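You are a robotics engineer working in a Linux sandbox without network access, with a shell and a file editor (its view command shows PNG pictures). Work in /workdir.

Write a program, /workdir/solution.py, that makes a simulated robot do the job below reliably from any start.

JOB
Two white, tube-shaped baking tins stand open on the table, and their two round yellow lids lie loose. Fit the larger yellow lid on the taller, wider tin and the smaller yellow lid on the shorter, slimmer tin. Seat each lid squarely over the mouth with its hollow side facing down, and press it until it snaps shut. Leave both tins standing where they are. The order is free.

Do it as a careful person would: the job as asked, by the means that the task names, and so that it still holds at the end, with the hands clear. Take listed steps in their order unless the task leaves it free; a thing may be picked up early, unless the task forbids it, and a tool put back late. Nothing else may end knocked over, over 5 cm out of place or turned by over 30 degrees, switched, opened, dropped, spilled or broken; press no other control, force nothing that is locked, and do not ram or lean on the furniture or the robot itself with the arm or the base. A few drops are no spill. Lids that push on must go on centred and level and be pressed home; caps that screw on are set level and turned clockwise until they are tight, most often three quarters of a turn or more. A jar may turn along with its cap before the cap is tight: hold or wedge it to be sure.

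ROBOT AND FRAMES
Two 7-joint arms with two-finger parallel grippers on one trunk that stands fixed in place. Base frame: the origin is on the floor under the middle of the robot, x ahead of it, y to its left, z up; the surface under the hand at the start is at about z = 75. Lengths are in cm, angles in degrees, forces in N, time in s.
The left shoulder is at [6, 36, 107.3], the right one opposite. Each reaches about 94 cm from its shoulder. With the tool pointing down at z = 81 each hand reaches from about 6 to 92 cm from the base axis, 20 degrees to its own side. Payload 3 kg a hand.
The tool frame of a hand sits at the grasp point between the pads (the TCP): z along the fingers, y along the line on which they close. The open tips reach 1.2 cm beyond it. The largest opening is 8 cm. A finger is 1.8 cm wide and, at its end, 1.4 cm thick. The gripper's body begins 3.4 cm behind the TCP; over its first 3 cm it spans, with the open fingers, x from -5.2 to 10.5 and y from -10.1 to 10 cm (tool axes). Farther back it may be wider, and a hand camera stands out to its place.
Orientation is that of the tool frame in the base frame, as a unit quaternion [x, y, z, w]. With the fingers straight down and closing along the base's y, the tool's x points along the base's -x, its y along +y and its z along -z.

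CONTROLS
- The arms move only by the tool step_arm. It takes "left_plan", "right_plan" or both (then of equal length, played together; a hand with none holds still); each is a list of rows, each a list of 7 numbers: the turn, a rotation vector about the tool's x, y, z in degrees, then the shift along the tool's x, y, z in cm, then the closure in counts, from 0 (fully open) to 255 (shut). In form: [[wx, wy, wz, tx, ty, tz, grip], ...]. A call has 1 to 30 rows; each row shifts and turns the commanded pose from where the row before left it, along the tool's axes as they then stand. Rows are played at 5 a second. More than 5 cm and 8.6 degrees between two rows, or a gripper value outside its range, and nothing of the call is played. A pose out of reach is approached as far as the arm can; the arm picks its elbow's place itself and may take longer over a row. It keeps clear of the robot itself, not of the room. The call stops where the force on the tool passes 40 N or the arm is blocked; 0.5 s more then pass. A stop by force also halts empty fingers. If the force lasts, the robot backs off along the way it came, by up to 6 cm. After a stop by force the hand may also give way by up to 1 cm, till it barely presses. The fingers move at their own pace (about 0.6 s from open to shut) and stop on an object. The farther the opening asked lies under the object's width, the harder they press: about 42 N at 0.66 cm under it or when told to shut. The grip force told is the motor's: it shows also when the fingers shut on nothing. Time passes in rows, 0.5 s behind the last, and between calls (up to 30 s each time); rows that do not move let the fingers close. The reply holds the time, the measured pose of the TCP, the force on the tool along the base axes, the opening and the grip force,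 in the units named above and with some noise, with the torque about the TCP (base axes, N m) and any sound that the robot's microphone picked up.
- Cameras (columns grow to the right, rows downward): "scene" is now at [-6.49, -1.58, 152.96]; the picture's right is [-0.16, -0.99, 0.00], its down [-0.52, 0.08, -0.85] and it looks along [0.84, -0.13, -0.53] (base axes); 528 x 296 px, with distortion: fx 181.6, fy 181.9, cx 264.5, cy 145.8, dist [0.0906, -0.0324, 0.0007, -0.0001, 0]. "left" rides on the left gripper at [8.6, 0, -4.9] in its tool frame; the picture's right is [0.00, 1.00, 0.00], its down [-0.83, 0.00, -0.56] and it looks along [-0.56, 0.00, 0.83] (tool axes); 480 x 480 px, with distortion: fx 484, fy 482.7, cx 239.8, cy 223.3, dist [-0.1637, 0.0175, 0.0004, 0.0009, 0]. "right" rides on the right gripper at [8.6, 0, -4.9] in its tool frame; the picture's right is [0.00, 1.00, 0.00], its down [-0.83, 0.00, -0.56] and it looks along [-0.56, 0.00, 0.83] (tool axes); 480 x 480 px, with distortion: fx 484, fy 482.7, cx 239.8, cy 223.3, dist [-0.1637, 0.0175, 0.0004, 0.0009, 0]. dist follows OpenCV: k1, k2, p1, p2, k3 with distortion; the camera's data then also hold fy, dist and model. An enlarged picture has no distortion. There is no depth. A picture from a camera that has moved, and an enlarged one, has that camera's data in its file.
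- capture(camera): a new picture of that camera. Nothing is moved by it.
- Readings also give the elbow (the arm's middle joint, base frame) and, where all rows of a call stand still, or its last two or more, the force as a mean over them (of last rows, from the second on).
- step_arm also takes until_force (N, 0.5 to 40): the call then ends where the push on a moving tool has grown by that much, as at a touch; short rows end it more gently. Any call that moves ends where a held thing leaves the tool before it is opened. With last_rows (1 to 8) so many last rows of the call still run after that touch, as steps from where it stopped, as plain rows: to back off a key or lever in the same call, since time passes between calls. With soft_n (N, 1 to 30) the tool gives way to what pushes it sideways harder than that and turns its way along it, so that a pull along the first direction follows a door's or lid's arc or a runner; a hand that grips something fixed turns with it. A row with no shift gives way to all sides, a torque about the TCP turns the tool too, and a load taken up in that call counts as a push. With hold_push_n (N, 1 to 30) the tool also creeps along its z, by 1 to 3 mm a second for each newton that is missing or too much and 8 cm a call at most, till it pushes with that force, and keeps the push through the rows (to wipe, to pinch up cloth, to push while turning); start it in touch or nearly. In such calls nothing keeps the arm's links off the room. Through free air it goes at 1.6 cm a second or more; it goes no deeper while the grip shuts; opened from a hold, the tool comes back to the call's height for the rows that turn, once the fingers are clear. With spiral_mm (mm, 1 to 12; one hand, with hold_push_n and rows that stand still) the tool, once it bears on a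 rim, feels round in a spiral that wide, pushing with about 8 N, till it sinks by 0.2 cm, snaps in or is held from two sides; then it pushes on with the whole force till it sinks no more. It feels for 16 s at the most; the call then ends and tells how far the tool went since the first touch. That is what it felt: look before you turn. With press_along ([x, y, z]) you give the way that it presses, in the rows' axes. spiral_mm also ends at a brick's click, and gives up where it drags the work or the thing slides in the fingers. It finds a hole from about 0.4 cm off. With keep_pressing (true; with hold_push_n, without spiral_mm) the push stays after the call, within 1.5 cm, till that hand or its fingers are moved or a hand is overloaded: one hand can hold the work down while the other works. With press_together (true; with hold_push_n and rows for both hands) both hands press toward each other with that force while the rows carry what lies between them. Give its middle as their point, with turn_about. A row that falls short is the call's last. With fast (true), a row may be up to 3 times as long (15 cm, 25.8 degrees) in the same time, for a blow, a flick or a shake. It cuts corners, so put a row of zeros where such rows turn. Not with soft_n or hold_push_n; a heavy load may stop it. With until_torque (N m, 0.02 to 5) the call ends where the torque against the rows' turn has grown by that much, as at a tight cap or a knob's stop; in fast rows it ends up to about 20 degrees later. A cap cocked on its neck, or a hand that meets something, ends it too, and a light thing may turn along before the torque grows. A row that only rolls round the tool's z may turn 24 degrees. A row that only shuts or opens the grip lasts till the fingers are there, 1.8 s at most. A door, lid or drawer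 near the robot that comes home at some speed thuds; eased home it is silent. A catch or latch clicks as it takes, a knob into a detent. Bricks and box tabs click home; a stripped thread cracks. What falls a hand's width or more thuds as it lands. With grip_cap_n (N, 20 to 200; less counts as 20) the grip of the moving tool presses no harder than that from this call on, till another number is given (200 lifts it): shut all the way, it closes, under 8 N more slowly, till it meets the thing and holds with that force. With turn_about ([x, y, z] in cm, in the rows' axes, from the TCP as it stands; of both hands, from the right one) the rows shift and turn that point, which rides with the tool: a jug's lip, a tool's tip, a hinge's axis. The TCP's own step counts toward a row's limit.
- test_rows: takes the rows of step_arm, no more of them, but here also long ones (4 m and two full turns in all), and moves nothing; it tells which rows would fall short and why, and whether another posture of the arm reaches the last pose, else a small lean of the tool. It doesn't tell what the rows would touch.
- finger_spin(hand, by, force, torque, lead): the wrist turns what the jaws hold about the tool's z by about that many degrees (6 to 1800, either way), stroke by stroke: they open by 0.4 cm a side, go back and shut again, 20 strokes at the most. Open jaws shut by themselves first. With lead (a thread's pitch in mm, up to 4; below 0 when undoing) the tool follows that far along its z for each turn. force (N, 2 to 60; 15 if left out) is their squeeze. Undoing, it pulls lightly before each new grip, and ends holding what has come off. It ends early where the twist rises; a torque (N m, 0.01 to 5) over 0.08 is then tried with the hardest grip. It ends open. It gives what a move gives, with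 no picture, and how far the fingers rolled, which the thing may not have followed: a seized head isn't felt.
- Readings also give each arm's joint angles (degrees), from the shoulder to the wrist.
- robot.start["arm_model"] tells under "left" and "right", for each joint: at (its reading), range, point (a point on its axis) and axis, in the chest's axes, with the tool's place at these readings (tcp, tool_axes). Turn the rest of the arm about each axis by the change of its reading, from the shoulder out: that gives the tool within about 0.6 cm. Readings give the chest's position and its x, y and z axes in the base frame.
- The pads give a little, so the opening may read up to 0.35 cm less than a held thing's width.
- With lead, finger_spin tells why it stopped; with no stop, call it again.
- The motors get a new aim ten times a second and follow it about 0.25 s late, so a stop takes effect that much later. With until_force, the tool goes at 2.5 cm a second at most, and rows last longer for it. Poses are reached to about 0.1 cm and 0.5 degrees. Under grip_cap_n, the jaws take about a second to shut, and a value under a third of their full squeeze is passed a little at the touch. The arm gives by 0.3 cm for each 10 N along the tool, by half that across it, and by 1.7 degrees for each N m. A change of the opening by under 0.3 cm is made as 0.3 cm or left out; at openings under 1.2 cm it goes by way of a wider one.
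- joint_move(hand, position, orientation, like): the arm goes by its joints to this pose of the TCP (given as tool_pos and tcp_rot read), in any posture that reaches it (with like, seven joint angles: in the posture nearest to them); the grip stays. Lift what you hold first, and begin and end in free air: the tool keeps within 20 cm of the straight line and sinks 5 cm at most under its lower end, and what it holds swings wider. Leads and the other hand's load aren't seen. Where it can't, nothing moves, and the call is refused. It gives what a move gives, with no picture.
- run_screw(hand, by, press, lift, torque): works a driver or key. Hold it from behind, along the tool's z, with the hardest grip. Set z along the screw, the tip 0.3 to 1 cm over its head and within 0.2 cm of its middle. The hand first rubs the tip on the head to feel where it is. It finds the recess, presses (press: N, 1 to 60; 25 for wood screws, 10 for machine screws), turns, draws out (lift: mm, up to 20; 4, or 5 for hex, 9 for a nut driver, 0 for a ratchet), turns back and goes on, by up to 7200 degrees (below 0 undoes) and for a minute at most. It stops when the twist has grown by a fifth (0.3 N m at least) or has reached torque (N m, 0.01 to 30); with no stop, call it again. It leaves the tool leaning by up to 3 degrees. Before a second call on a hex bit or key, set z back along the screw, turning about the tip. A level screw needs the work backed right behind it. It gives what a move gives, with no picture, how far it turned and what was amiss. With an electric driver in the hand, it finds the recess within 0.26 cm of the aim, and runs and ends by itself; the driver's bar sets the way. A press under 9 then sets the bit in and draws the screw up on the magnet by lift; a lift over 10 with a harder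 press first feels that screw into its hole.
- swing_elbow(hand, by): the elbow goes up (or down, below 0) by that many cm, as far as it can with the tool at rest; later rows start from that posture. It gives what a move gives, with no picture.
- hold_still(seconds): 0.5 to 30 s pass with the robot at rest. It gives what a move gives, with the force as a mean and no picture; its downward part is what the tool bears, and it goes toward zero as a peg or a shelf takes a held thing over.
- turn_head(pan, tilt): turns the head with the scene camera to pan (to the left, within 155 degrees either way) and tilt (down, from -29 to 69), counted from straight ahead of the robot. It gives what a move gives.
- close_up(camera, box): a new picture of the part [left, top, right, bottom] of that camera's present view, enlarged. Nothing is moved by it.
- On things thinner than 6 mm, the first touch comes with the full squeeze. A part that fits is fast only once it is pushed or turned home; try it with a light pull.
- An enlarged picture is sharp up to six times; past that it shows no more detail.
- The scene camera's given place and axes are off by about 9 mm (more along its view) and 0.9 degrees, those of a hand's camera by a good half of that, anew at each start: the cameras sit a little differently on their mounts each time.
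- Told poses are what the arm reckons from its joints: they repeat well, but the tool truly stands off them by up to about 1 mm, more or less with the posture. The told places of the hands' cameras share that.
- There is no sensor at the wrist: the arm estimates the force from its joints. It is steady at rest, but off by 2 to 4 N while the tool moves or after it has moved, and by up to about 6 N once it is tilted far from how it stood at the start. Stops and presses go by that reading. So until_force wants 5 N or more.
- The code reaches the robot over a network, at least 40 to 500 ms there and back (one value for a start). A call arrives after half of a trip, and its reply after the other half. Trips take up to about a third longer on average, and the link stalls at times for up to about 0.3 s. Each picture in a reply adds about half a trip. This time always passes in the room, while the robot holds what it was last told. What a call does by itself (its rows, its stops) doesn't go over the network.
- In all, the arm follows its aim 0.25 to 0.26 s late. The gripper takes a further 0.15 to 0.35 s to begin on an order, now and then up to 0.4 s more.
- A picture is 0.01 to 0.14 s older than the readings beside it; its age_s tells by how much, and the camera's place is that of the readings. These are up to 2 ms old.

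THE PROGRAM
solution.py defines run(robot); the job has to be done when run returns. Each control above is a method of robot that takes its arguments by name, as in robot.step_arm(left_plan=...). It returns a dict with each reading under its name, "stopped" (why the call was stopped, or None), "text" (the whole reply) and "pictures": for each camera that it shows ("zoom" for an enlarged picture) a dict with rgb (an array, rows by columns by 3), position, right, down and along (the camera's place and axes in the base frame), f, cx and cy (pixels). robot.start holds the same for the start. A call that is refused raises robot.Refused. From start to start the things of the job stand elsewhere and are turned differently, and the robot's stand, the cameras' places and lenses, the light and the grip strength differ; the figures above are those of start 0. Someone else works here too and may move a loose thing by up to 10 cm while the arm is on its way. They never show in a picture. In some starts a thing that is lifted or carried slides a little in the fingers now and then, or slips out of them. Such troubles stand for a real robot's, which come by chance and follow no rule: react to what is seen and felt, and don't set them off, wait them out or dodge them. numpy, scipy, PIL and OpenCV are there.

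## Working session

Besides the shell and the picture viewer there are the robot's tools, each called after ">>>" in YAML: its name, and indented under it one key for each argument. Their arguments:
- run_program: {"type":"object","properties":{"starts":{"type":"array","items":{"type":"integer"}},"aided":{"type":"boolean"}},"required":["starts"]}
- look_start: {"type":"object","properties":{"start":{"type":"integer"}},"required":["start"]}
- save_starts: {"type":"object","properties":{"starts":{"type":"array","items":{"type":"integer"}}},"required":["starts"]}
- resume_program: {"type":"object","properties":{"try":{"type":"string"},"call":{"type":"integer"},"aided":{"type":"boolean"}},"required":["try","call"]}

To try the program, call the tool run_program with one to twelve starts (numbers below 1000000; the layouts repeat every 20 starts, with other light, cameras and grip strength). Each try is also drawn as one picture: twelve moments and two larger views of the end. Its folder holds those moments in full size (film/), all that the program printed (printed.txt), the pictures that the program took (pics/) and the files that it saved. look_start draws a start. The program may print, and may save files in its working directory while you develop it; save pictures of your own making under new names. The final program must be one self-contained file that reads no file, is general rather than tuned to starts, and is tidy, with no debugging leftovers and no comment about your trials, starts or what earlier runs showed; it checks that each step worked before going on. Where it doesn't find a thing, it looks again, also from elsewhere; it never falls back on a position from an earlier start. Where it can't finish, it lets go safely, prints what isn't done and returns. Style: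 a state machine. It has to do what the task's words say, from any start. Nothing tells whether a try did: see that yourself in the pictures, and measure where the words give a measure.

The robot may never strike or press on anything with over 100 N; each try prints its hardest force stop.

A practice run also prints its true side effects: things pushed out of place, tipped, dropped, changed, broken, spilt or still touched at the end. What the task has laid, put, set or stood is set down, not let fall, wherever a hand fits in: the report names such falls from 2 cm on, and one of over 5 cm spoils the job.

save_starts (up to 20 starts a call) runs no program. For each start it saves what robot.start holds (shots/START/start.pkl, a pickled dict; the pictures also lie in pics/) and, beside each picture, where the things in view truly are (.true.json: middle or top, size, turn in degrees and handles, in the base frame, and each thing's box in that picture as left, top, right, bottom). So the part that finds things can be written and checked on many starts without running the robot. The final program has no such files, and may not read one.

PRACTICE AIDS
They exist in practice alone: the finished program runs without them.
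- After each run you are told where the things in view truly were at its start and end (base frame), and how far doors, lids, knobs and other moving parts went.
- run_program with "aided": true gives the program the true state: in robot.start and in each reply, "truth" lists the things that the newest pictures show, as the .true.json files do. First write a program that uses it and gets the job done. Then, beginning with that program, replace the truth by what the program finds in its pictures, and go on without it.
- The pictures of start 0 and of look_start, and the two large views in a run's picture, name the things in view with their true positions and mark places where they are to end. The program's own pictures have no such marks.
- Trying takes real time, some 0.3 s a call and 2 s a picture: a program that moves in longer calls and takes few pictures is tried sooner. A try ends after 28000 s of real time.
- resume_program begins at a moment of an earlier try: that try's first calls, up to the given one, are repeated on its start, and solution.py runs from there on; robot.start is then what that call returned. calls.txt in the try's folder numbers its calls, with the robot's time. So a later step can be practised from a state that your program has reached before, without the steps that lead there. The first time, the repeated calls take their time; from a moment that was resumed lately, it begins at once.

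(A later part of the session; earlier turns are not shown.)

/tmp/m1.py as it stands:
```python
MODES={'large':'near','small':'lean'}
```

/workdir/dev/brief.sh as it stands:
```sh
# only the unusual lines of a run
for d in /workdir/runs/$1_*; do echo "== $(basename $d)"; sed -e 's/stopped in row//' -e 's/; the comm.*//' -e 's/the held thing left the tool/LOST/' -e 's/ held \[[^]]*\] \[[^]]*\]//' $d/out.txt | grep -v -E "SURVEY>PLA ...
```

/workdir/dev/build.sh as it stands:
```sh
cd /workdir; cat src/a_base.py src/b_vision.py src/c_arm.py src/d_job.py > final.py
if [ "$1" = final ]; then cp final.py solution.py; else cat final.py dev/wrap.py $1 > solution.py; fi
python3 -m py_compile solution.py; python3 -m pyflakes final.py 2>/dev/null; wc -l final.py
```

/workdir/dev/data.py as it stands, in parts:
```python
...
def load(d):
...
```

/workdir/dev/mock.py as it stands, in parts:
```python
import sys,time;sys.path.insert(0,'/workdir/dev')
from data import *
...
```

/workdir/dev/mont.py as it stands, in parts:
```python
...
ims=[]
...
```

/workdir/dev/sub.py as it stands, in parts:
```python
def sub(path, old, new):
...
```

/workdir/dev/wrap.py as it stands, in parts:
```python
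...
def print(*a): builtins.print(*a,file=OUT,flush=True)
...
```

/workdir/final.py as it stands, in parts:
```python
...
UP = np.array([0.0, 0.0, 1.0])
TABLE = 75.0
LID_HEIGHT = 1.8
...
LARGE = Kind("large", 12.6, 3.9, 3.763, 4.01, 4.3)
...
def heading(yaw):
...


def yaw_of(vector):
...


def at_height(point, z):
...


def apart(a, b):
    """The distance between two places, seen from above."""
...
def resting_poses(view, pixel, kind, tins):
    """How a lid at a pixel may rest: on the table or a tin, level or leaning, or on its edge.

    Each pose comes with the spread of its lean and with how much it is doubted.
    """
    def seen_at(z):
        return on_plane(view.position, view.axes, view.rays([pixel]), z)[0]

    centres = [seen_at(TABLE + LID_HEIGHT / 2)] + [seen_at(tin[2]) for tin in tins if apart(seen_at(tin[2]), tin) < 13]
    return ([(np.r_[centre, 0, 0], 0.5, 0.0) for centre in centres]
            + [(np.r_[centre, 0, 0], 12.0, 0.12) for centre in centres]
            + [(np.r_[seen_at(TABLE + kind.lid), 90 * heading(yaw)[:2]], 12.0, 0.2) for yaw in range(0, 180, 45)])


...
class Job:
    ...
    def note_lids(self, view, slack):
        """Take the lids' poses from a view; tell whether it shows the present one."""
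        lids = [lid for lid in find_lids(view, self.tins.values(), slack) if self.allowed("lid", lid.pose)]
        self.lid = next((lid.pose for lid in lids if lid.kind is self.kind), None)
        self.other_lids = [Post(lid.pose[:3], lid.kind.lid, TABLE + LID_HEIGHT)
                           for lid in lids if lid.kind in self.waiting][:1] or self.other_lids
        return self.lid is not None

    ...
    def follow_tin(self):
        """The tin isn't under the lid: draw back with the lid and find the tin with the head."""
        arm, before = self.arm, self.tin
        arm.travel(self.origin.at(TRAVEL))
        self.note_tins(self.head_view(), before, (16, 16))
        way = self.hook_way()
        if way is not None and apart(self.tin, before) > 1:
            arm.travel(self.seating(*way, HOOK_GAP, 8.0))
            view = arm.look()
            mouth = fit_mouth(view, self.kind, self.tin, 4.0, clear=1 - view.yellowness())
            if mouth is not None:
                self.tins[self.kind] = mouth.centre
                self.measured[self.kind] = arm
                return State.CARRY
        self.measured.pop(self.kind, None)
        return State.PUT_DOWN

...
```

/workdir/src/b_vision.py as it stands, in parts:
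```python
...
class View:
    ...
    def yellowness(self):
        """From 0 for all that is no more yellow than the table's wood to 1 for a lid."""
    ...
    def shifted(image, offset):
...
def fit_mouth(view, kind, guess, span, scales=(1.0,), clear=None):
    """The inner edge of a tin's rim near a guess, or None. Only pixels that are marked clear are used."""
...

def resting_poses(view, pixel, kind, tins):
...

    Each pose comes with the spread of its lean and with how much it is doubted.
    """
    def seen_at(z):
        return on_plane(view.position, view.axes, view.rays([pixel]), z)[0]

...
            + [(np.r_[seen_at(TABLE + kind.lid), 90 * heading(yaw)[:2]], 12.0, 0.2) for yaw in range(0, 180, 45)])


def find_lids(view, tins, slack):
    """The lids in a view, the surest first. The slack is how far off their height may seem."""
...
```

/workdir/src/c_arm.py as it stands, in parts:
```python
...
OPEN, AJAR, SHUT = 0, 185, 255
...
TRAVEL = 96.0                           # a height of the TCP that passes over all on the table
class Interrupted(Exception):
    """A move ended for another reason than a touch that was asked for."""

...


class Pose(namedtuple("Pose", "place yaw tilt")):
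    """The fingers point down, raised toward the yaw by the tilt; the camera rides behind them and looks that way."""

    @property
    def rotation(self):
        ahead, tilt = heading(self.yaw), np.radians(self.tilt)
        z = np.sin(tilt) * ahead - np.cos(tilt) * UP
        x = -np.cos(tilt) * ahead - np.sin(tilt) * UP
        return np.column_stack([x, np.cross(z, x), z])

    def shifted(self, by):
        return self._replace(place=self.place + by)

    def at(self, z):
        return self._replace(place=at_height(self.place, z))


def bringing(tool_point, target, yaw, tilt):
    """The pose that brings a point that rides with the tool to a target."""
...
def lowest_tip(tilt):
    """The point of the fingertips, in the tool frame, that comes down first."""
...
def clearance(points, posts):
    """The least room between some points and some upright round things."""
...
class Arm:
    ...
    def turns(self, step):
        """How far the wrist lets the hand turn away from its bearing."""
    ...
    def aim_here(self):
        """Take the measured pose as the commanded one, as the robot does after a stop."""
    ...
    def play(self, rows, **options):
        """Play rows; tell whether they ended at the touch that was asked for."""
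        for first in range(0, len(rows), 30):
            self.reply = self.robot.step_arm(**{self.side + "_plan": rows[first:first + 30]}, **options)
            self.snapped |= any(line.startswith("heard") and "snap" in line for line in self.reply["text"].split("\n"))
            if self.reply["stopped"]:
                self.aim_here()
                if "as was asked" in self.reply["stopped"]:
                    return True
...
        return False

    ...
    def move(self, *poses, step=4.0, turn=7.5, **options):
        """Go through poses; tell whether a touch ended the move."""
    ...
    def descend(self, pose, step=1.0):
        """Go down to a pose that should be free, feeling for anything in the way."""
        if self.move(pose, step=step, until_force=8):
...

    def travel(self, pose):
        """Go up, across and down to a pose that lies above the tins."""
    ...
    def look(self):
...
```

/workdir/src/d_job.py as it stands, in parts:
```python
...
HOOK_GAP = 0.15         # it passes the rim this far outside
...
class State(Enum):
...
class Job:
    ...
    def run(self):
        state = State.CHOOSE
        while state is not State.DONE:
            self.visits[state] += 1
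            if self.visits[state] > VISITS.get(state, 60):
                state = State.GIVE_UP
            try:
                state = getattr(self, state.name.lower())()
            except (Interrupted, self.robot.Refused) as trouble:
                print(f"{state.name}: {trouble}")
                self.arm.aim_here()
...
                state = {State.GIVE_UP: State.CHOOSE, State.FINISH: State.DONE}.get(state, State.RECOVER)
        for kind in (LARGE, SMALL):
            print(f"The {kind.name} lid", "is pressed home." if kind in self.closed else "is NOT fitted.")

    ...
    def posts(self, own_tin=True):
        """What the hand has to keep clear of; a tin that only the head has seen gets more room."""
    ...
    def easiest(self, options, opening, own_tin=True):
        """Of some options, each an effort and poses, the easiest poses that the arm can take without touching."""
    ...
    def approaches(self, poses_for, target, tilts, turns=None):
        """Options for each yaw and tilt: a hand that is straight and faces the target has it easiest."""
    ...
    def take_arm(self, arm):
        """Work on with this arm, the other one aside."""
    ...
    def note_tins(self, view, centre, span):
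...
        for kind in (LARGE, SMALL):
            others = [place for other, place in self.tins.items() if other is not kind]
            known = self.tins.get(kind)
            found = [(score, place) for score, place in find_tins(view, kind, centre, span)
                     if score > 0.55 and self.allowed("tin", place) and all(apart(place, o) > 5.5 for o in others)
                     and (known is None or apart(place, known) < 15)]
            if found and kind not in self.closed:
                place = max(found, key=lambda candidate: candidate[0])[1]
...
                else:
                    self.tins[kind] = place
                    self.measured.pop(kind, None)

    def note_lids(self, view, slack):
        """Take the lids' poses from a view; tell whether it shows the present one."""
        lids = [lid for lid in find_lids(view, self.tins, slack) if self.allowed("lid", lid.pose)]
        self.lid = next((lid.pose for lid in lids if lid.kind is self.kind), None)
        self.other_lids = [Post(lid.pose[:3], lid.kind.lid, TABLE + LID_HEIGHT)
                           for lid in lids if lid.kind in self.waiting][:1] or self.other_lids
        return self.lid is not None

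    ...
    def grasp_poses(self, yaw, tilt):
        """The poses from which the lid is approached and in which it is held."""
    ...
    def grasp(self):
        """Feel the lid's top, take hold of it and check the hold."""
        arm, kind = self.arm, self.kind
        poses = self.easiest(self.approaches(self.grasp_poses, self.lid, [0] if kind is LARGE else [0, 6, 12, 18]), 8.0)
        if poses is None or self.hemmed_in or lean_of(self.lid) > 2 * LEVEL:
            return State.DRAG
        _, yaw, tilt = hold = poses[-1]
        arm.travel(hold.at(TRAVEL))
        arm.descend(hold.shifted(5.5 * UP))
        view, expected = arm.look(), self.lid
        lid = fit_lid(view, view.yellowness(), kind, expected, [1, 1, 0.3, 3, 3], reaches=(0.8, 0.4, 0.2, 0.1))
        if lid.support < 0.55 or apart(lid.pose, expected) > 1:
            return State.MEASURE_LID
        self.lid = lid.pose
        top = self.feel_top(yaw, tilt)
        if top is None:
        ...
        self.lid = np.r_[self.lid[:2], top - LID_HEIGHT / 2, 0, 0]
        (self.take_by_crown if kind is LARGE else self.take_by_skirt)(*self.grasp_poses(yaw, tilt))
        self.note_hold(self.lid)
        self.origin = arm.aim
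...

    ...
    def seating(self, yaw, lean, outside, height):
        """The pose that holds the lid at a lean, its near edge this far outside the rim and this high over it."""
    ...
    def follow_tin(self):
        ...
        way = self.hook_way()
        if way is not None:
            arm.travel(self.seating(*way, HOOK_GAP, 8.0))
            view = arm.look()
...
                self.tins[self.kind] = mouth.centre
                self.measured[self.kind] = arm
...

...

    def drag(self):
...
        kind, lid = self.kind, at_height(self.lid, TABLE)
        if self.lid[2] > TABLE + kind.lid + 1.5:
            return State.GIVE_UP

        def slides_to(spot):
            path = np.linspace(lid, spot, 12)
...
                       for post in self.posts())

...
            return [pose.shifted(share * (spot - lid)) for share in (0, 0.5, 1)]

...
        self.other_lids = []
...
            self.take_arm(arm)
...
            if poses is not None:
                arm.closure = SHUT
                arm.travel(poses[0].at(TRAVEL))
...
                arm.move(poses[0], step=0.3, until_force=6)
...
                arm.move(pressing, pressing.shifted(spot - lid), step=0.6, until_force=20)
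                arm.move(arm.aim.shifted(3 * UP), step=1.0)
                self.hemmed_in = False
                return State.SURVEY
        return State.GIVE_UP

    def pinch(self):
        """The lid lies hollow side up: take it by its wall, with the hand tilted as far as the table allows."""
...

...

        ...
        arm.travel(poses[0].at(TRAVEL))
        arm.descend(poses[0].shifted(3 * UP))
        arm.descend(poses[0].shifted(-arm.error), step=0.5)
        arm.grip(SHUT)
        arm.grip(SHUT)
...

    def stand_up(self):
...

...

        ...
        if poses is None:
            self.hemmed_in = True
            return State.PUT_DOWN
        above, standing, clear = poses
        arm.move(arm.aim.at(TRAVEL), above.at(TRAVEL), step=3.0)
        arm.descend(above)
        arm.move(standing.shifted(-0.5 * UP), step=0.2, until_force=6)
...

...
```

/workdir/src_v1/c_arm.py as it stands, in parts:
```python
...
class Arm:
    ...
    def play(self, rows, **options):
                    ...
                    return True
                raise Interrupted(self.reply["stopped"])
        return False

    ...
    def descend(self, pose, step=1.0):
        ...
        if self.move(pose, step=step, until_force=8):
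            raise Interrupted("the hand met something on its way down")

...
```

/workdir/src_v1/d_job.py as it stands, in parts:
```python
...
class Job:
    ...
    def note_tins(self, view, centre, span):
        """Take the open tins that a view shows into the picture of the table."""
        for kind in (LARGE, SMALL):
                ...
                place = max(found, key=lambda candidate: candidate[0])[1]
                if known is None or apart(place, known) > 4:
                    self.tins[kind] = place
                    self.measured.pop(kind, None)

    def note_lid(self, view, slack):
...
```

>>> run_program:
  starts: [108]
  aided: true

```text
start 108: the program ran to its end; ended at 568 s after 253 calls; force stops 0; side effects: none; picture: runs/041_start108/film.png
truly, at the start (base frame, cm): cocoa tin middle [63.9, -2.2, 81.3], turned 164.0 degrees; empty baking powder tin middle [61.9, -28.3, 80.0], turned -59.0 degrees; lid middle [65.0, 16.0, 75.9], turned -90.0 degrees; lid middle [63.0, -12.0, 75.9], turned -90.0 degrees
truly, at the end (base frame, cm): cocoa tin middle [63.4, -6.0, 81.3], turned 155.0 degrees; empty baking powder tin middle [61.9, -28.3, 80.0], turned -59.0 degrees; lid middle [67.2, 15.9, 75.9], turned -56.0 degrees; lid middle [87.0, 27.0, 85.3], turned -80.0 degrees; choc spread jar middle [87.0, 27.0, 80.5], turned -80.0 degrees; teaspoon middle [85.0, 15.0, 75.7], turned -15.0 degrees; kitchen scale tare button middle [90.8, 39.9, 76.9], slid to -0.0 (shut 0.0, open 0.2); lid middle [62.7, -13.2, 75.9], turned -89.0 degrees
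truly, parts that move: kitchen scale tare button slides from 0 (shut) to 2 (open) mm: -0 at the start, -0 to -0 on the way, -0 at the end; dial turns from 0 (shut) to 355 (open) degrees: 0 at the start, 0 to 0 on the way, 0 at the end
```

```bash
cd /workdir && cut -c1-170 $(ls -d runs/*_start108 | tail -1)/out.txt | head -40
```

```text
0/2 Tr SURVEY>PLAN tin [68.   -2.25] e[ 4.1  -0.05] lid [68.28 16.47 76.18] 0
5/9 Tl MEASURE_TIN>PLAN tin [63.92 -2.26] e[ 0.02 -0.06]
16/10 Tl MEASURE_LID>GRASP lid [64.93 16.01 76.16] 0 e[-0.07  0.01  0.26] 0
  f [0.3, -1.6, 0.1] [-0.6, -2.1, 10.7] z 78.08 78.3
d 0.2 0 moved [0.87 2.89] asked [0. 6.] 0 ['touch']
  f [0.3, -0.7, 0.3] [0.6, 5.2, 11.2] z 78.07 77.99
d 0.7 0 moved [ 0.  -2.8] asked [ 0. -6.] 0 ['touch']
  f [0.4, 0.0, -0.1] [-3.5, -2.9, 12.4] z 78.08 78.24
h 8 0 moved [0.  1.9] asked [0. 6.] 0 ['touch']
  f [0.1, -0.3, -0.2] [0.3, 1.2, 16.9] z 78.07 78.19
h 14 0 moved [ 0.1 -1.9] asked [ 0. -6.] 0 ['touch']
  f [0.2, -0.6, -1.2] [0.5, -1.9, -0.2] z 78.25 77.55
d 0.7 15 moved [0.6 0. ] asked [0. 6.] 0 ['touch']
  f [0.5, -1.1, 0.7] [0.9, 3.0, 8.8] z 78.27 78.18
h 8 15 moved [ 0.  -2.8] asked [ 0. -6.] 0 ['touch']
GRASP: the hand met something on its way down
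62/16 Tl RECOVER>SURVEY touch
65/18 Tr SURVEY>PLAN tin [67.5  -5.25] e[ 3.8  -0.35] lid [69.84 13.69 76.13] 0
69/25 Tl MEASURE_TIN>PLAN tin [63.71 -4.91] e[ 0.01 -0.01]
80/26 Tl MEASURE_LID>GRASP lid [66.44 13.32 76.13] 0 e[-0.06  0.02  0.23] 0
  f [-0.5, -1.9, -0.1] [-1.5, -3.6, 3.8] z 78.09 78.03
d 0.2 0 moved [0.06 3.08] asked [0. 6.] 0 ['touch']
  f [-0.1, -0.1, -0.6] [0.2, 4.4, 12.4] z 78.06 78.02
d 0.7 0 moved [-0.1 -2.7] asked [ 0. -6.] 0 ['touch']
  f [-0.3, -0.6, -0.7] [0.5, -4.3, 6.4] z 78.08 78.05
h 8 0 moved [0.1 2.9] asked [0. 6.] 0 ['touch']
  f [-0.6, -0.6, 0.7] [-1.1, 4.7, 12.4] z 78.06 77.99
h 14 0 moved [ 0.1 -2.6] asked [ 0. -6.] 0 ['touch']
  f [0.2, -0.5, 0.1] [-1.9, -3.8, 7.7] z 78.24 78.03
d 0.7 15 moved [0.5 1. ] asked [0. 6.] 0 ['touch']
  f [-0.3, 0.0, -0.4] [0.4, 2.9, 7.0] z 78.24 78.17
h 8 15 moved [ 0.1 -2.6] asked [ 0. -6.] 0 ['touch']
GRASP: the hand met something on its way down
126/32 Tl RECOVER>SURVEY touch
129/34 Tr SURVEY>PLAN tin [67.5  -6.25] e[ 4.   -0.35] lid [70.77 12.75 75.91] 0
133/41 Tl MEASURE_TIN>PLAN tin [63.5  -6.01] e[-0.   -0.11]
144/42 Tl MEASURE_LID>GRASP lid [67.06 12.4  76.11] 0 e[-0.14  0.    0.21] 0
  f [-0.6, -0.7, 0.0] [0.1, -3.0, 5.4] z 78.06 78.03
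d 0.2 0 moved [0.24 3.1 ] asked [0. 6.] 0 ['touch']
  f [-0.5, -1.0, -0.2] [0.7, 4.3, 10.2] z 78.08 78.01
```

```bash
cd /workdir && cat dev/sub.py && cat > /tmp/e1.py <<'EOF'
import sys; sys.path.insert(0,'/workdir/dev')
from sub import sub
# obstruction
sub('c_arm.py','''class Pose(namedtuple''','''class Obstructed(Interrupted):
    """The hand met something."""


class Pose(namedtuple''')
sub('c_arm.py','''                raise Interrupted(self.reply["stopped"])''','''                raise (Interrupted if "left the tool" in self.reply["stopped"] else Obstructed)(self.reply["stopped"])''')
sub('c_arm.py','''raise Interrupted("the hand met something on its way down")''','''raise Obstructed("the hand met something on its way down")''')
sub('d_job.py','''                self.arm.aim_here()
                state = {''','''                self.arm.aim_here()
                self.hemmed_in |= isinstance(trouble, Obstructed) and state in (State.GRASP, State.PINCH)
                state = {''')
sub('d_job.py','''        self.hemmed_in = True
        arm.descend(hold.shifted(5.5 * UP))
        self.hemmed_in = False
''','''        arm.descend(hold.shifted(5.5 * UP))
''')
sub('d_job.py','''        self.hemmed_in = True
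        (self.take_by_crown if kind is LARGE else self.take_by_skirt)(*self.grasp_poses(yaw, tilt))
        self.hemmed_in = False
''','''        (self.take_by_crown if kind is LARGE else self.take_by_skirt)(*self.grasp_poses(yaw, tilt))
''')
sub('d_job.py','''        self.hemmed_in = True
        arm.descend(poses[0].shifted(3 * UP))
        arm.descend(poses[0].shifted(-arm.error), step=0.5)
        self.hemmed_in = False
''','''        arm.descend(poses[0].shifted(3 * UP))
        arm.descend(poses[0].shifted(-arm.error), step=0.5)
''')
# lids on tins
sub('b_vision.py','''def resting_poses(view, pixel, kind, tins):
    """How a lid at a pixel may rest: on the table or a tin, level or leaning, or on its edge.
''','''def resting_poses(view, pixel, kind, tins):
    """How a lid at a pixel may rest: on the table or on a tin that it covers, level or leaning, or on its edge.
''')
sub('b_vision.py','''    centres = [seen_at(TABLE + LID_HEIGHT / 2)] + [seen_at(tin[2]) for tin in tins if apart(seen_at(tin[2]), tin) < 13]
    return ([(np.r_[centre, 0, 0], 0.5, 0.0) for centre in centres]
            + [(np.r_[centre, 0, 0], 12.0, 0.12) for centre in centres]
''','''    centres = [(seen_at(TABLE + LID_HEIGHT / 2), 0.0)]
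    for other, tin in tins.items():
        off = apart(seen_at(other.rim), tin)
        if other.radius <= kind.radius and off < 13:
            centres.append((seen_at(other.rim), 0.02 * max(off - 3, 0)))
    return ([(np.r_[centre, 0, 0], 0.5, doubt) for centre, doubt in centres]
            + [(np.r_[centre, 0, 0], 12.0, doubt + 0.12) for centre, doubt in centres]
''')
sub('d_job.py','find_lids(view, self.tins.values(), slack)','find_lids(view, self.tins, slack)')
# the measured tin as a landmark
sub('d_job.py','''        """Take the open tins that a view shows into the picture of the table."""''','''        """Take the places of open tins from a view; one that is already measured shows how far its camera is off."""''')
sub('d_job.py','''                if known is None or apart(place, known) > 4:
                    self.tins[kind] = place
                    self.measured.pop(kind, None)
''','''                if kind in self.measured and apart(place, known) < 5:
                    view.position = view.position + known - place
                else:
                    self.tins[kind] = place
                    self.measured.pop(kind, None)
''')
sub('d_job.py','''        if way is not None and apart(self.tin, before) > 1:
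            arm.travel(self.seating(*way, HOOK_GAP, 8.0))
            view = arm.look()
            mouth = fit_mouth(view, self.kind, self.tin, 4.0, clear=1 - view.yellowness())
            if mouth is not None:
''','''        if way is not None:
            arm.travel(self.seating(*way, HOOK_GAP, 8.0))
            view = arm.look()
            mouth = fit_mouth(view, self.kind, self.tin, 6.0, clear=1 - view.yellowness())
            if mouth is not None and apart(mouth.centre, before) > 1:
''')
s=open('/workdir/src/d_job.py').read()
a=s.index('    def drag(self):');b=s.index('    def pinch(self):')
s=s[:a]+'''    def drag(self):
        """Bring the lid to a better spot: push it from behind or, with no room there, draw it by its top."""
        kind, lid = self.kind, at_height(self.lid, TABLE)
        if self.lid[2] > TABLE + kind.lid + 1.5:
            return State.GIVE_UP

        def slides_to(spot):
            path = np.linspace(lid, spot, 12)
            return all(clearance(path, [post]) > min(kind.lid, clearance(path[:1], [post]) - 0.05)
                       for post in self.posts())

        def poses_for(yaw, tilt, spot, ahead):
            pose = bringing(lowest_tip(tilt), lid + ahead * heading(yaw_of(spot - lid)) + 0.7 * UP, yaw, tilt)
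            return [pose.shifted(share * (spot - lid)) for share in (0, 0.5, 1)]

        spots = [spot for _, spot in self.spots(kind.lid + 5, 120) if apart(spot, lid) > 5 and slides_to(spot)][:4]
        self.other_lids = []
        arms = sorted(self.arms, key=lambda arm: apart(lid, arm.shoulder))
        for arm, ahead, spot in product(arms, (-kind.lid - 2.2, -kind.lid / 2, kind.lid / 4), spots):
            self.take_arm(arm)
            options = self.approaches(partial(poses_for, spot=spot, ahead=ahead), lid, (0, 10, 20), arm.turns(20))
            poses = self.easiest(options, 0.0)
            if poses is not None:
                arm.closure = SHUT
                arm.travel(poses[0].at(TRAVEL))
                arm.descend(poses[0].shifted((2 * (self.lid[2] - TABLE) + 1.2) * UP))
                arm.move(poses[0], step=0.3, until_force=6)
                pressing = arm.aim.shifted(-0.3 * UP)
                arm.move(pressing, pressing.shifted(spot - lid), step=0.6, until_force=20)
                arm.move(arm.aim.shifted(3 * UP), step=1.0)
                self.hemmed_in = False
                return State.SURVEY
        return State.GIVE_UP

'''+s[b:]
open('/workdir/src/d_job.py','w').write(s)
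EOF
python3 /tmp/e1.py && ls shots | head -30 | tr '\n' ' ' && ls shots/0 shots/0/pics 2>/dev/null; head -c 600 $(ls shots/*/pics/*scene.true.json | head -1)
```

```text
def sub(path, old, new):
    path='/workdir/src/'+path
    s=open(path).read()
    assert s.count(old)==1, (path, old, s.count(old))
    open(path,'w').write(s.replace(old,new))
0 1 10 11 12 13 14 15 16 17 18 19 2 3 4 5 6 7 8 9 shots/0:
pics
start.pkl

shots/0/pics:
000_left.json
000_left.png
000_left.true.json
000_right.json
000_right.png
000_right.true.json
000_scene.json
000_scene.png
000_scene.true.json
{"time_s": 0.0, "things": [{"name": "cocoa tin", "centre": [78.7, -5.6, 81.3], "size": [7.8, 7.8, 12.6], "yaw": 48.0, "tilt": 0, "foot_top_z": [75.0, 87.6], "box": [242, 158, 256, 183]}, {"name": "empty baking powder tin", "centre": [68.4, -22.2, 80.0], "size": [6.0, 6.0, 10.0], "yaw": -119.0, "tilt": 0, "foot_top_z": [75.0, 85.0], "box": [275, 170, 286, 191]}, {"name": "lid", "centre": [65.0, 16.0, 75.9], "size": [8.6, 8.6, 1.8], "yaw": -90.0, "tilt": 0, "foot_top_z": [75.0, 76.8], "box": [204, 193, 221, 207]}, {"name": "lid", "centre": [63.0, -12.0, 75.9], "size": [6.8, 6.8, 1.8], "yaw": -90
```

```bash
cd /workdir && cat > /tmp/l.py <<'EOF'
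import json,numpy as np
for i in range(20):
    T=json.load(open(f'/workdir/shots/{i}/pics/000_scene.true.json'))['things'];o={}
    for t in T:
        if 'size' not in t: continue
        if t['name']=='cocoa tin': o['T']=t
        if 'powder tin' in t['name']: o['t']=t
        if t['name']=='lid' and max(t['size'])>8.3: o['L']=t
        if t['name']=='lid' and 6.6<max(t['size'])<7.1: o['l']=t
    o={k:np.array(v['centre'][:2]) for k,v in o.items()}
    def d(a,b,c):
        if not all(k in o for k in (a,b,c)): return -1
        return min(np.linalg.norm(p-o[c]) for p in np.linspace(o[a],o[b],50))
    print(i,*(f'{k}{o.get(k)}' for k in 'TtLl'),f"L path to t {d('L','T','t'):.1f}  l path to T {d('l','t','T'):.1f}")
EOF
python3 /tmp/l.py
```

```text
0 T[78.7 -5.6] t[ 68.4 -22.2] L[65. 16.] l[ 63. -12.] L path to t 19.5  l path to T 16.9
1 T[57.8  6.9] t[ 54.6 -26.5] L[60. 21.] l[58. -7.] L path to t 33.6  l path to T 13.9
2 T[64.1 14. ] t[ 64.3 -24.7] L[70. 26.] l[68. -2.] L path to t 38.7  l path to T 16.5
3 T[80.3 -5.7] t[ 72.9 -43.1] L[65. 16.] l[ 63. -12.] L path to t 38.1  l path to T 18.4
4 T[66.8  7.4] t[ 48.5 -32.8] L[45. 31.] l[43.  3.] L path to t 44.2  l path to T 24.2
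5 T[88.  11.2] t[ 63.4 -22.9] L[65. 26.] l[63. -2.] L path to t 42.0  l path to T 28.3
6 T[86.7  5.7] t[ 66.6 -21.2] L[65. 21.] l[63. -7.] L path to t 33.6  l path to T 26.9
7 T[66.5 -0.5] t[ 65.1 -35.7] L[65. 16.] l[ 63. -12.] L path to t 35.2  l path to T 12.0
8 T[63.9 -2.2] t[ 61.9 -28.3] L[65. 16.] l[ 63. -12.] L path to t 26.2  l path to T 9.8
9 T[82.9  1.6] t[ 56.5 -30.5] L[65. 21.] l[63. -7.] L path to t 41.6  l path to T 21.7
10 T[67.8 10.8] t[ 79.1 -11.5] L[70. 26.] l[68. -2.] L path to t 25.0  l path to T 12.8
11 T[61.4 12.6] t[ 59.5 -15.7] L[65. 26.] l[63. -2.] L path to t 28.4  l path to T 14.7
12 T[75.7  9. ] t[ 55.4 -25.2] L[65. 26.] l[63. -2.] L path to t 39.8  l path to T 16.8
13 T[69.2 31.1] t[ 67.2 -40.8] L[65. 21.] l[63. -7.] L path to t 61.8  l path to T 38.6
14 T[76.1  9. ] t[77.  -1.2] L[65. 21.] l[63. -7.] L path to t 10.2  l path to T 10.2
15 T[56.2  4.9] t[ 52.9 -22.6] L[60. 21.] l[58. -7.] L path to t 27.7  l path to T 12.0
16 T[78.8  8.8] t[ 73.7 -30.7] L[70. 21.] l[68. -7.] L path to t 39.8  l path to T 19.1
17 T[55.8  7.6] t[ 71.3 -20.2] L[65. 26.] l[63. -2.] L path to t 31.8  l path to T 12.0
18 T[55.4  9.9] t[ 68.9 -24. ] L[60. 26.] l[58. -2.] L path to t 36.5  l path to T 12.2
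19 T[84.4 -5.8] t[ 67.1 -31.8] L[60. 16.] l[ 58. -12.] L path to t 31.2  l path to T 26.6
```

```bash
cd /workdir && echo "MODES={'large':'near','small':'faketin'}" > /tmp/m1.py; bash dev/build.sh "dev/x5.py /tmp/m1.py"
```

```text
1279 final.py
```

>>> run_program:
  starts: [108,94,91]
  aided: true

```text
start 108: the program ran to its end; ended at 243 s after 156 calls; force stops 0; side effects: none; picture: runs/042_start108/film.png
truly, at the start (base frame, cm): cocoa tin middle [63.9, -2.2, 81.3], turned 164.0 degrees; empty baking powder tin middle [61.9, -28.3, 80.0], turned -59.0 degrees; lid middle [65.0, 16.0, 75.9], turned -90.0 degrees; lid middle [63.0, -12.0, 75.9], turned -90.0 degrees
truly, at the end (base frame, cm): cocoa tin middle [63.9, -2.2, 81.3], turned 164.0 degrees; empty baking powder tin middle [61.9, -28.3, 80.0], turned -59.0 degrees
truly, parts that move: kitchen scale tare button slides from 0 (shut) to 2 (open) mm: -0 at the start, -0 to -0 on the way, -0 at the end; dial turns from 0 (shut) to 355 (open) degrees: 0 at the start, 0 to 0 on the way, 0 at the end

start 94: the program ran to its end; ended at 259 s after 165 calls; force stops 0; side effects: none; picture: runs/042_start94/film.png
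truly, at the start (base frame, cm): cocoa tin middle [76.1, 9.0, 81.3], turned -34.0 degrees; empty baking powder tin middle [77.0, -1.2, 80.0], turned 177.0 degrees; lid middle [63.0, -7.0, 75.9], turned -90.0 degrees; lid middle [65.0, 21.0, 75.9], turned -90.0 degrees
truly, at the end (base frame, cm): cocoa tin middle [76.2, 8.9, 81.3], turned -34.0 degrees; empty baking powder tin middle [77.0, -1.2, 80.0], turned 176.0 degrees
truly, parts that move: kitchen scale tare button slides from 0 (shut) to 2 (open) mm: -0 at the start, -0 to -0 on the way, -0 at the end

start 91: the program ran to its end; ended at 1535 s after 902 calls; force stops 0; side effects: none; picture: runs/042_start91/film.png
truly, at the start (base frame, cm): cocoa tin middle [61.4, 12.6, 81.3], turned -161.0 degrees; empty baking powder tin middle [59.5, -15.7, 80.0], turned -162.0 degrees; lid middle [65.0, 26.0, 75.9], turned -90.0 degrees; lid middle [63.0, -2.0, 75.9], turned -90.0 degrees; lid middle [87.0, 37.0, 85.3], turned -80.0 degrees; teaspoon middle [85.0, 25.0, 75.7], turned -15.0 degrees; choc spread jar middle [87.0, 37.0, 80.5], turned -80.0 degrees
truly, at the end (base frame, cm): cocoa tin middle [61.4, 12.6, 81.3], turned -161.0 degrees; empty baking powder tin middle [59.5, -15.7, 80.0], turned -162.0 degrees
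truly, parts that move: kitchen scale tare button slides from 0 (shut) to 2 (open) mm: -0 at the start, -0 to -0 on the way, -0 at the end
```

```bash
cd /workdir; bash dev/brief.sh 042 150 | head -90
```

```text
== 042_start108
16/10 Tl MEASURE_LID>GRASP lid [64.91 15.96 76.14] 0 e[-0.09 -0.04  0.24] 0
angle 240
staged near []
51/21 Tr MEASURE_LID>GRASP lid [60.09 -9.76 76.95] 13 e[ 0.09 -0.06 -0.05] 15
53/21 Tr GRASP>DRAG lid [60.09 -9.76 76.95] 13 e[ 0.09 -0.06 -0.05] 15
53/21 Tr DRAG>SURVEY from [60.09 -9.76] to [ 53.33 -13.07] y46 t20 touch
63/24 Tr MEASURE_LID>GRASP lid [ 59.64 -10.12  76.92] 13 e[ 0.04 -0.02 -0.08] 15
65/24 Tr GRASP>DRAG lid [ 59.64 -10.12  76.92] 13 e[ 0.04 -0.02 -0.08] 15
66/24 Tl DRAG>GIVE_UP from [ 59.64 -10.12] to [48. 52.] y0 t0
Giving up on the large lid.
67/24 Tl GIVE_UP>CHOOSE
67/26 tr SURVEY>SEARCH tin [ 61.75 -29.25] e[-0.15 -0.95]
70/42 tl SEARCH>SURVEY tin [ 62.   -28.25] e[0.1  0.05]
105/44 tr SURVEY>SEARCH tin [ 61.75 -29.25] e[-0.15 -0.95]
109/60 tl SEARCH>PLAN tin [ 62.   -28.25] e[0.1  0.05] lid [127.97  60.5   78.39] 98 e[64.97 72.5   2.49] 0
155/67 tl MEASURE_LID>DRAG lid [127.97  60.5   78.39] 98 e[64.97 72.5   2.49] 0
155/67 tr DRAG>GIVE_UP from [127.97  60.5 ] to [ 48. -52.] y0 t0
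Giving up on the small lid.
156/67 tr GIVE_UP>CHOOSE
The large lid is NOT fitted.
The small lid is NOT fitted.
time 243.1
== 042_start91
16/10 Tl MEASURE_LID>GRASP lid [64.91 25.93 76.11] 0 e[-0.09 -0.07  0.21] 0
angle 300
staged near []
37/13 Tr SURVEY>SEARCH tin [61.41 12.53] e[ 0.01 -0.07]
42/18 Tr SEARCH>PLAN tin [61.41 12.53] e[ 0.01 -0.07] lid [65.96  5.46 75.68] 0 e[ 0.16  0.36 -0.22] 0
56/21 Tl MEASURE_LID>SURVEY
64/23 Tr SURVEY>SEARCH tin [61.41 12.53] e[ 0.01 -0.07]
68/28 Tr SEARCH>PLAN tin [61.41 12.53] e[ 0.01 -0.07] lid [65.92  5.21 75.75] 0 e[ 0.12  0.11 -0.15] 0
82/31 Tl MEASURE_LID>SURVEY
90/33 Tr SURVEY>SEARCH tin [61.41 12.53] e[ 0.01 -0.07]
94/38 Tr SEARCH>PLAN tin [61.41 12.53] e[ 0.01 -0.07] lid [65.92  5.45 75.76] 0 e[ 0.12  0.35 -0.14] 0
108/41 Tl MEASURE_LID>SURVEY
116/43 Tr SURVEY>SEARCH tin [61.41 12.53] e[ 0.01 -0.07]
120/47 Tl SEARCH>PLAN tin [61.41 12.53] e[ 0.01 -0.07] lid [63.47 -1.42 75.83] 10 e[-2.33 -6.52 -0.07] 0
130/48 Tl MEASURE_LID>PLAN lid [65.69  5.05 76.09] 0 e[-0.11 -0.05  0.19] 0
132/51 Tl MEASURE_LID>SURVEY
140/53 Tr SURVEY>SEARCH tin [61.41 12.53] e[ 0.01 -0.07]
144/57 Tl SEARCH>PLAN tin [61.41 12.53] e[ 0.01 -0.07] lid [63.47 -1.37 75.82] 11 e[-2.33 -6.47 -0.08] 0
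154/58 Tl MEASURE_LID>PLAN lid [65.7   5.05 76.12] 0 e[-0.1  -0.05  0.22] 0
156/61 Tl MEASURE_LID>SURVEY
164/63 Tr SURVEY>SEARCH tin [61.41 12.53] e[ 0.01 -0.07]
168/68 Tr SEARCH>PLAN tin [61.41 12.53] e[ 0.01 -0.07] lid [65.91  5.2  75.77] 0 e[ 0.11  0.1  -0.13] 0
182/71 Tl MEASURE_LID>SURVEY
190/73 Tr SURVEY>SEARCH tin [61.41 12.53] e[ 0.01 -0.07]
194/78 Tr SEARCH>PLAN tin [61.41 12.53] e[ 0.01 -0.07] lid [65.82  5.35 75.92] 0 e[0.02 0.25 0.02] 0
208/81 Tl MEASURE_LID>SURVEY
216/83 Tr SURVEY>SEARCH tin [61.41 12.53] e[ 0.01 -0.07]
220/87 Tl SEARCH>PLAN tin [61.41 12.53] e[ 0.01 -0.07] lid [63.47 -1.38 75.82] 11 e[-2.33 -6.48 -0.08] 0
230/88 Tl MEASURE_LID>PLAN lid [65.7   5.05 76.09] 0 e[-0.1  -0.05  0.19] 0
232/91 Tl MEASURE_LID>SURVEY
240/93 Tr SURVEY>SEARCH tin [61.41 12.53] e[ 0.01 -0.07]
244/98 Tr SEARCH>PLAN tin [61.41 12.53] e[ 0.01 -0.07] lid [65.84  5.42 75.82] 0 e[ 0.04  0.32 -0.08] 0
258/101 Tl MEASURE_LID>SURVEY
266/103 Tr SURVEY>SEARCH tin [61.41 12.53] e[ 0.01 -0.07]
270/107 Tl SEARCH>PLAN tin [61.41 12.53] e[ 0.01 -0.07] lid [63.39 -1.33 75.8 ] 11 e[-2.41 -6.43 -0.1 ] 0
280/108 Tl MEASURE_LID>PLAN lid [65.71  5.05 76.07] 0 e[-0.09 -0.05  0.17] 0
282/111 Tl MEASURE_LID>SURVEY
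290/113 Tr SURVEY>SEARCH tin [61.41 12.53] e[ 0.01 -0.07]
294/117 Tl SEARCH>PLAN tin [61.41 12.53] e[ 0.01 -0.07] lid [63.51 -1.48 75.81] 9 e[-2.29 -6.58 -0.09] 0
304/118 Tl MEASURE_LID>PLAN lid [65.68  5.06 76.06] 0 e[-0.12 -0.04  0.16] 0
306/121 Tl MEASURE_LID>SURVEY
314/123 Tr SURVEY>SEARCH tin [61.41 12.53] e[ 0.01 -0.07]
318/127 Tl SEARCH>PLAN tin [61.41 12.53] e[ 0.01 -0.07] lid [63.44 -1.34 75.83] 11 e[-2.36 -6.44 -0.07] 0
328/128 Tl MEASURE_LID>PLAN lid [65.7   5.05 76.06] 0 e[-0.1  -0.05  0.16] 0
330/131 Tl MEASURE_LID>SURVEY
338/133 Tr SURVEY>SEARCH tin [61.41 12.53] e[ 0.01 -0.07]
342/137 Tl SEARCH>PLAN tin [61.41 12.53] e[ 0.01 -0.07] lid [63.38 -1.35 75.82] 11 e[-2.42 -6.45 -0.08] 0
352/138 Tl MEASURE_LID>PLAN lid [65.7   5.05 76.05] 0 e[-0.1  -0.05  0.15] 0
354/141 Tl MEASURE_LID>SURVEY
362/143 Tr SURVEY>SEARCH tin [61.41 12.53] e[ 0.01 -0.07]
366/147 Tl SEARCH>PLAN tin [61.41 12.53] e[ 0.01 -0.07] lid [63.4  -1.4  75.81] 11 e[-2.4  -6.5  -0.09] 0
376/148 Tl MEASURE_LID>PLAN lid [65.68  5.04 76.08] 0 e[-0.12 -0.06  0.18] 0
378/151 Tl MEASURE_LID>SURVEY
386/153 Tr SURVEY>SEARCH tin [61.41 12.53] e[ 0.01 -0.07]
390/157 Tl SEARCH>PLAN tin [61.41 12.53] e[ 0.01 -0.07] lid [63.47 -1.42 75.8 ] 10 e[-2.33 -6.52 -0.1 ] 0
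400/158 Tl MEASURE_LID>PLAN lid [65.68  5.05 76.06] 0 e[-0.12 -0.05  0.16] 0
402/161 Tl MEASURE_LID>SURVEY
410/163 Tr SURVEY>SEARCH tin [61.41 12.53] e[ 0.01 -0.07]
414/167 Tl SEARCH>PLAN tin [61.41 12.53] e[ 0.01 -0.07] lid [63.44 -1.45 75.8 ] 11 e[-2.36 -6.55 -0.1 ] 0
424/168 Tl MEASURE_LID>PLAN lid [65.66  5.05 76.08] 0 e[-0.14 -0.05  0.18] 0
426/171 Tl MEASURE_LID>SURVEY
434/173 Tr SURVEY>SEARCH tin [61.41 12.53] e[ 0.01 -0.07]
438/177 Tl SEARCH>PLAN tin [61.41 12.53] e[ 0.01 -0.07] lid [63.44 -1.38 75.82] 10 e[-2.36 -6.48 -0.08] 0
448/178 Tl MEASURE_LID>PLAN lid [65.68  5.06 76.08] 0 e[-0.12 -0.04  0.18] 0
450/181 Tl MEASURE_LID>SURVEY
458/183 Tr SURVEY>SEARCH tin [61.41 12.53] e[ 0.01 -0.07]
```

```bash
cd /workdir && python3 dev/mont.py /tmp/m.png 3 420 runs/042_start91/{12SURVEY,17SEARCH,18MEASURE_LID,19MEASURE_LID,20MEASURE_LID,47MEASURE_LID}.png runs/042_start108/{20MEASURE_LID,23MEASURE_LID,59SEARCH}.png; cut -c1-150 runs/042_start94/out.txt | head -40
```

```text
0/2 Tr SURVEY>PLAN tin [79.5   7.75] e[ 3.4  -1.25] lid [67.88 20.   76.24] 0
5/9 Tl MEASURE_TIN>PLAN tin [76.07  9.  ] e[-0.03 -0.  ]
16/10 Tl MEASURE_LID>GRASP lid [64.9  20.98 76.09] 0 e[-0.1  -0.02  0.19] 0
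18/11 Tl GRASP>CARRY lid [64.92 21.03 75.91] 0 e[-0.08  0.03  0.01] 0 held [-1.33  0.03  1.8 ] [-0.3  0. ] w7.73 g17.6 y-14 t0 touch
angle 240
staging stopped in row 6 (left hand): the held thing left the tool; the commanded pose is now the measured one
staged near ['(left hand): the held thing left the tool; the comman']
34/13 Tr SURVEY>PLAN tin [76.07  9.  ] e[-0.03 -0.  ] lid [60.14 22.53 76.08] 0
38/14 Tl MEASURE_LID>GRASP lid [60.46 22.19 76.09] 0 e[-0.14 -0.01  0.19] 0
40/15 Tl GRASP>CARRY lid [60.53 22.23 75.93] 0 e[-0.07  0.03  0.03] 0 held [-1.35  0.1   1.78] [-0.3  0.2] w7.8 g19.6 y-14 t0 touch
53/16 Tl CARRY>SEAT tin [76.02  9.02] e[-0.08  0.02] held [-1.54  0.03  1.81] [ 1.5 -0.1] w7.8 g19.3 y-21 t7 e[ 0.08 -0.04 -0.02] 7
56/16 Tl SEAT>RELEASE
58/17 Tl RELEASE>INSPECT
61/19 Tl INSPECT>PRESS lid [76.09  8.96 87.2 ] 0 e[-0.01 -0.04  0.1 ] 0
64/19 Tl PRESS>INSPECT snap touch
69/21 Tl INSPECT>CHOOSE lid [76.11  8.94 87.09] 0 e[-0.09  0.04  0.09] 0
72/23 tr SURVEY>PLAN tin [80.25 -2.5 ] e[ 3.25 -1.3 ] lid [65.15 -8.17 76.57] 0
76/30 tr MEASURE_TIN>PLAN tin [76.95 -1.26] e[-0.05 -0.06]
87/31 tr MEASURE_LID>GRASP lid [62.85 -7.11 76.06] 0 e[-0.15 -0.11  0.16] 0
89/32 tr GRASP>CARRY lid [62.91 -7.06 75.88] 0 e[-0.09 -0.06 -0.02] 0 held [0.07 0.03 0.54] [-0.   0.1] w6.75 g31.4 y27 t0 touch
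101/33 tr CARRY>FOLLOW_TIN tin [70.09  2.85] e[-6.91  4.05] held [ 0.04 -0.03  0.55] [0.9 0.5] w6.75 g31.4 y31 t7 e[ 0.03 -0.03 -0.02] 7
104/36 tr FOLLOW_TIN>PUT_DOWN tin [70.09  2.85] e[-6.91  4.05]
110/36 tr PUT_DOWN>RELEASE touch
113/37 tr RELEASE>SURVEY
116/39 tr SURVEY>PLAN tin [80.25 -2.5 ] e[ 3.25 -1.3 ] lid [65.22 -8.15 76.49] 0
120/46 tr MEASURE_TIN>PLAN tin [76.97 -1.23] e[-0.03 -0.03]
131/47 tr MEASURE_LID>GRASP lid [62.83 -7.04 76.09] 0 e[-0.17 -0.04  0.19] 0
133/48 tr GRASP>CARRY lid [62.94 -6.99 75.89] 0 e[-0.06  0.01 -0.01] 0 held [0.04 0.01 0.63] [-0.4  0. ] w6.68 g24.3 y27 t0 touch
145/49 tr CARRY>SEAT tin [76.96 -1.22] e[-0.04 -0.02] held [-0.    0.01  1.67] [ 0.  -0.3] w6.61 g22.5 y46 t7 e[ 0.06 -0.04  0.05] 7
148/49 tr SEAT>RELEASE
150/50 tr RELEASE>INSPECT
153/52 tr INSPECT>PRESS lid [76.95 -1.15 84.58] 0 e[-0.05 -0.05 -0.02] 0
156/52 tr PRESS>INSPECT snap touch
161/54 tr INSPECT>CHOOSE lid [76.97 -1.16 84.48] 0 e[-0.03  0.04 -0.02] 0
164/54 tr FINISH>DONE
The large lid is pressed home.
The small lid is pressed home.
time 258.5
```

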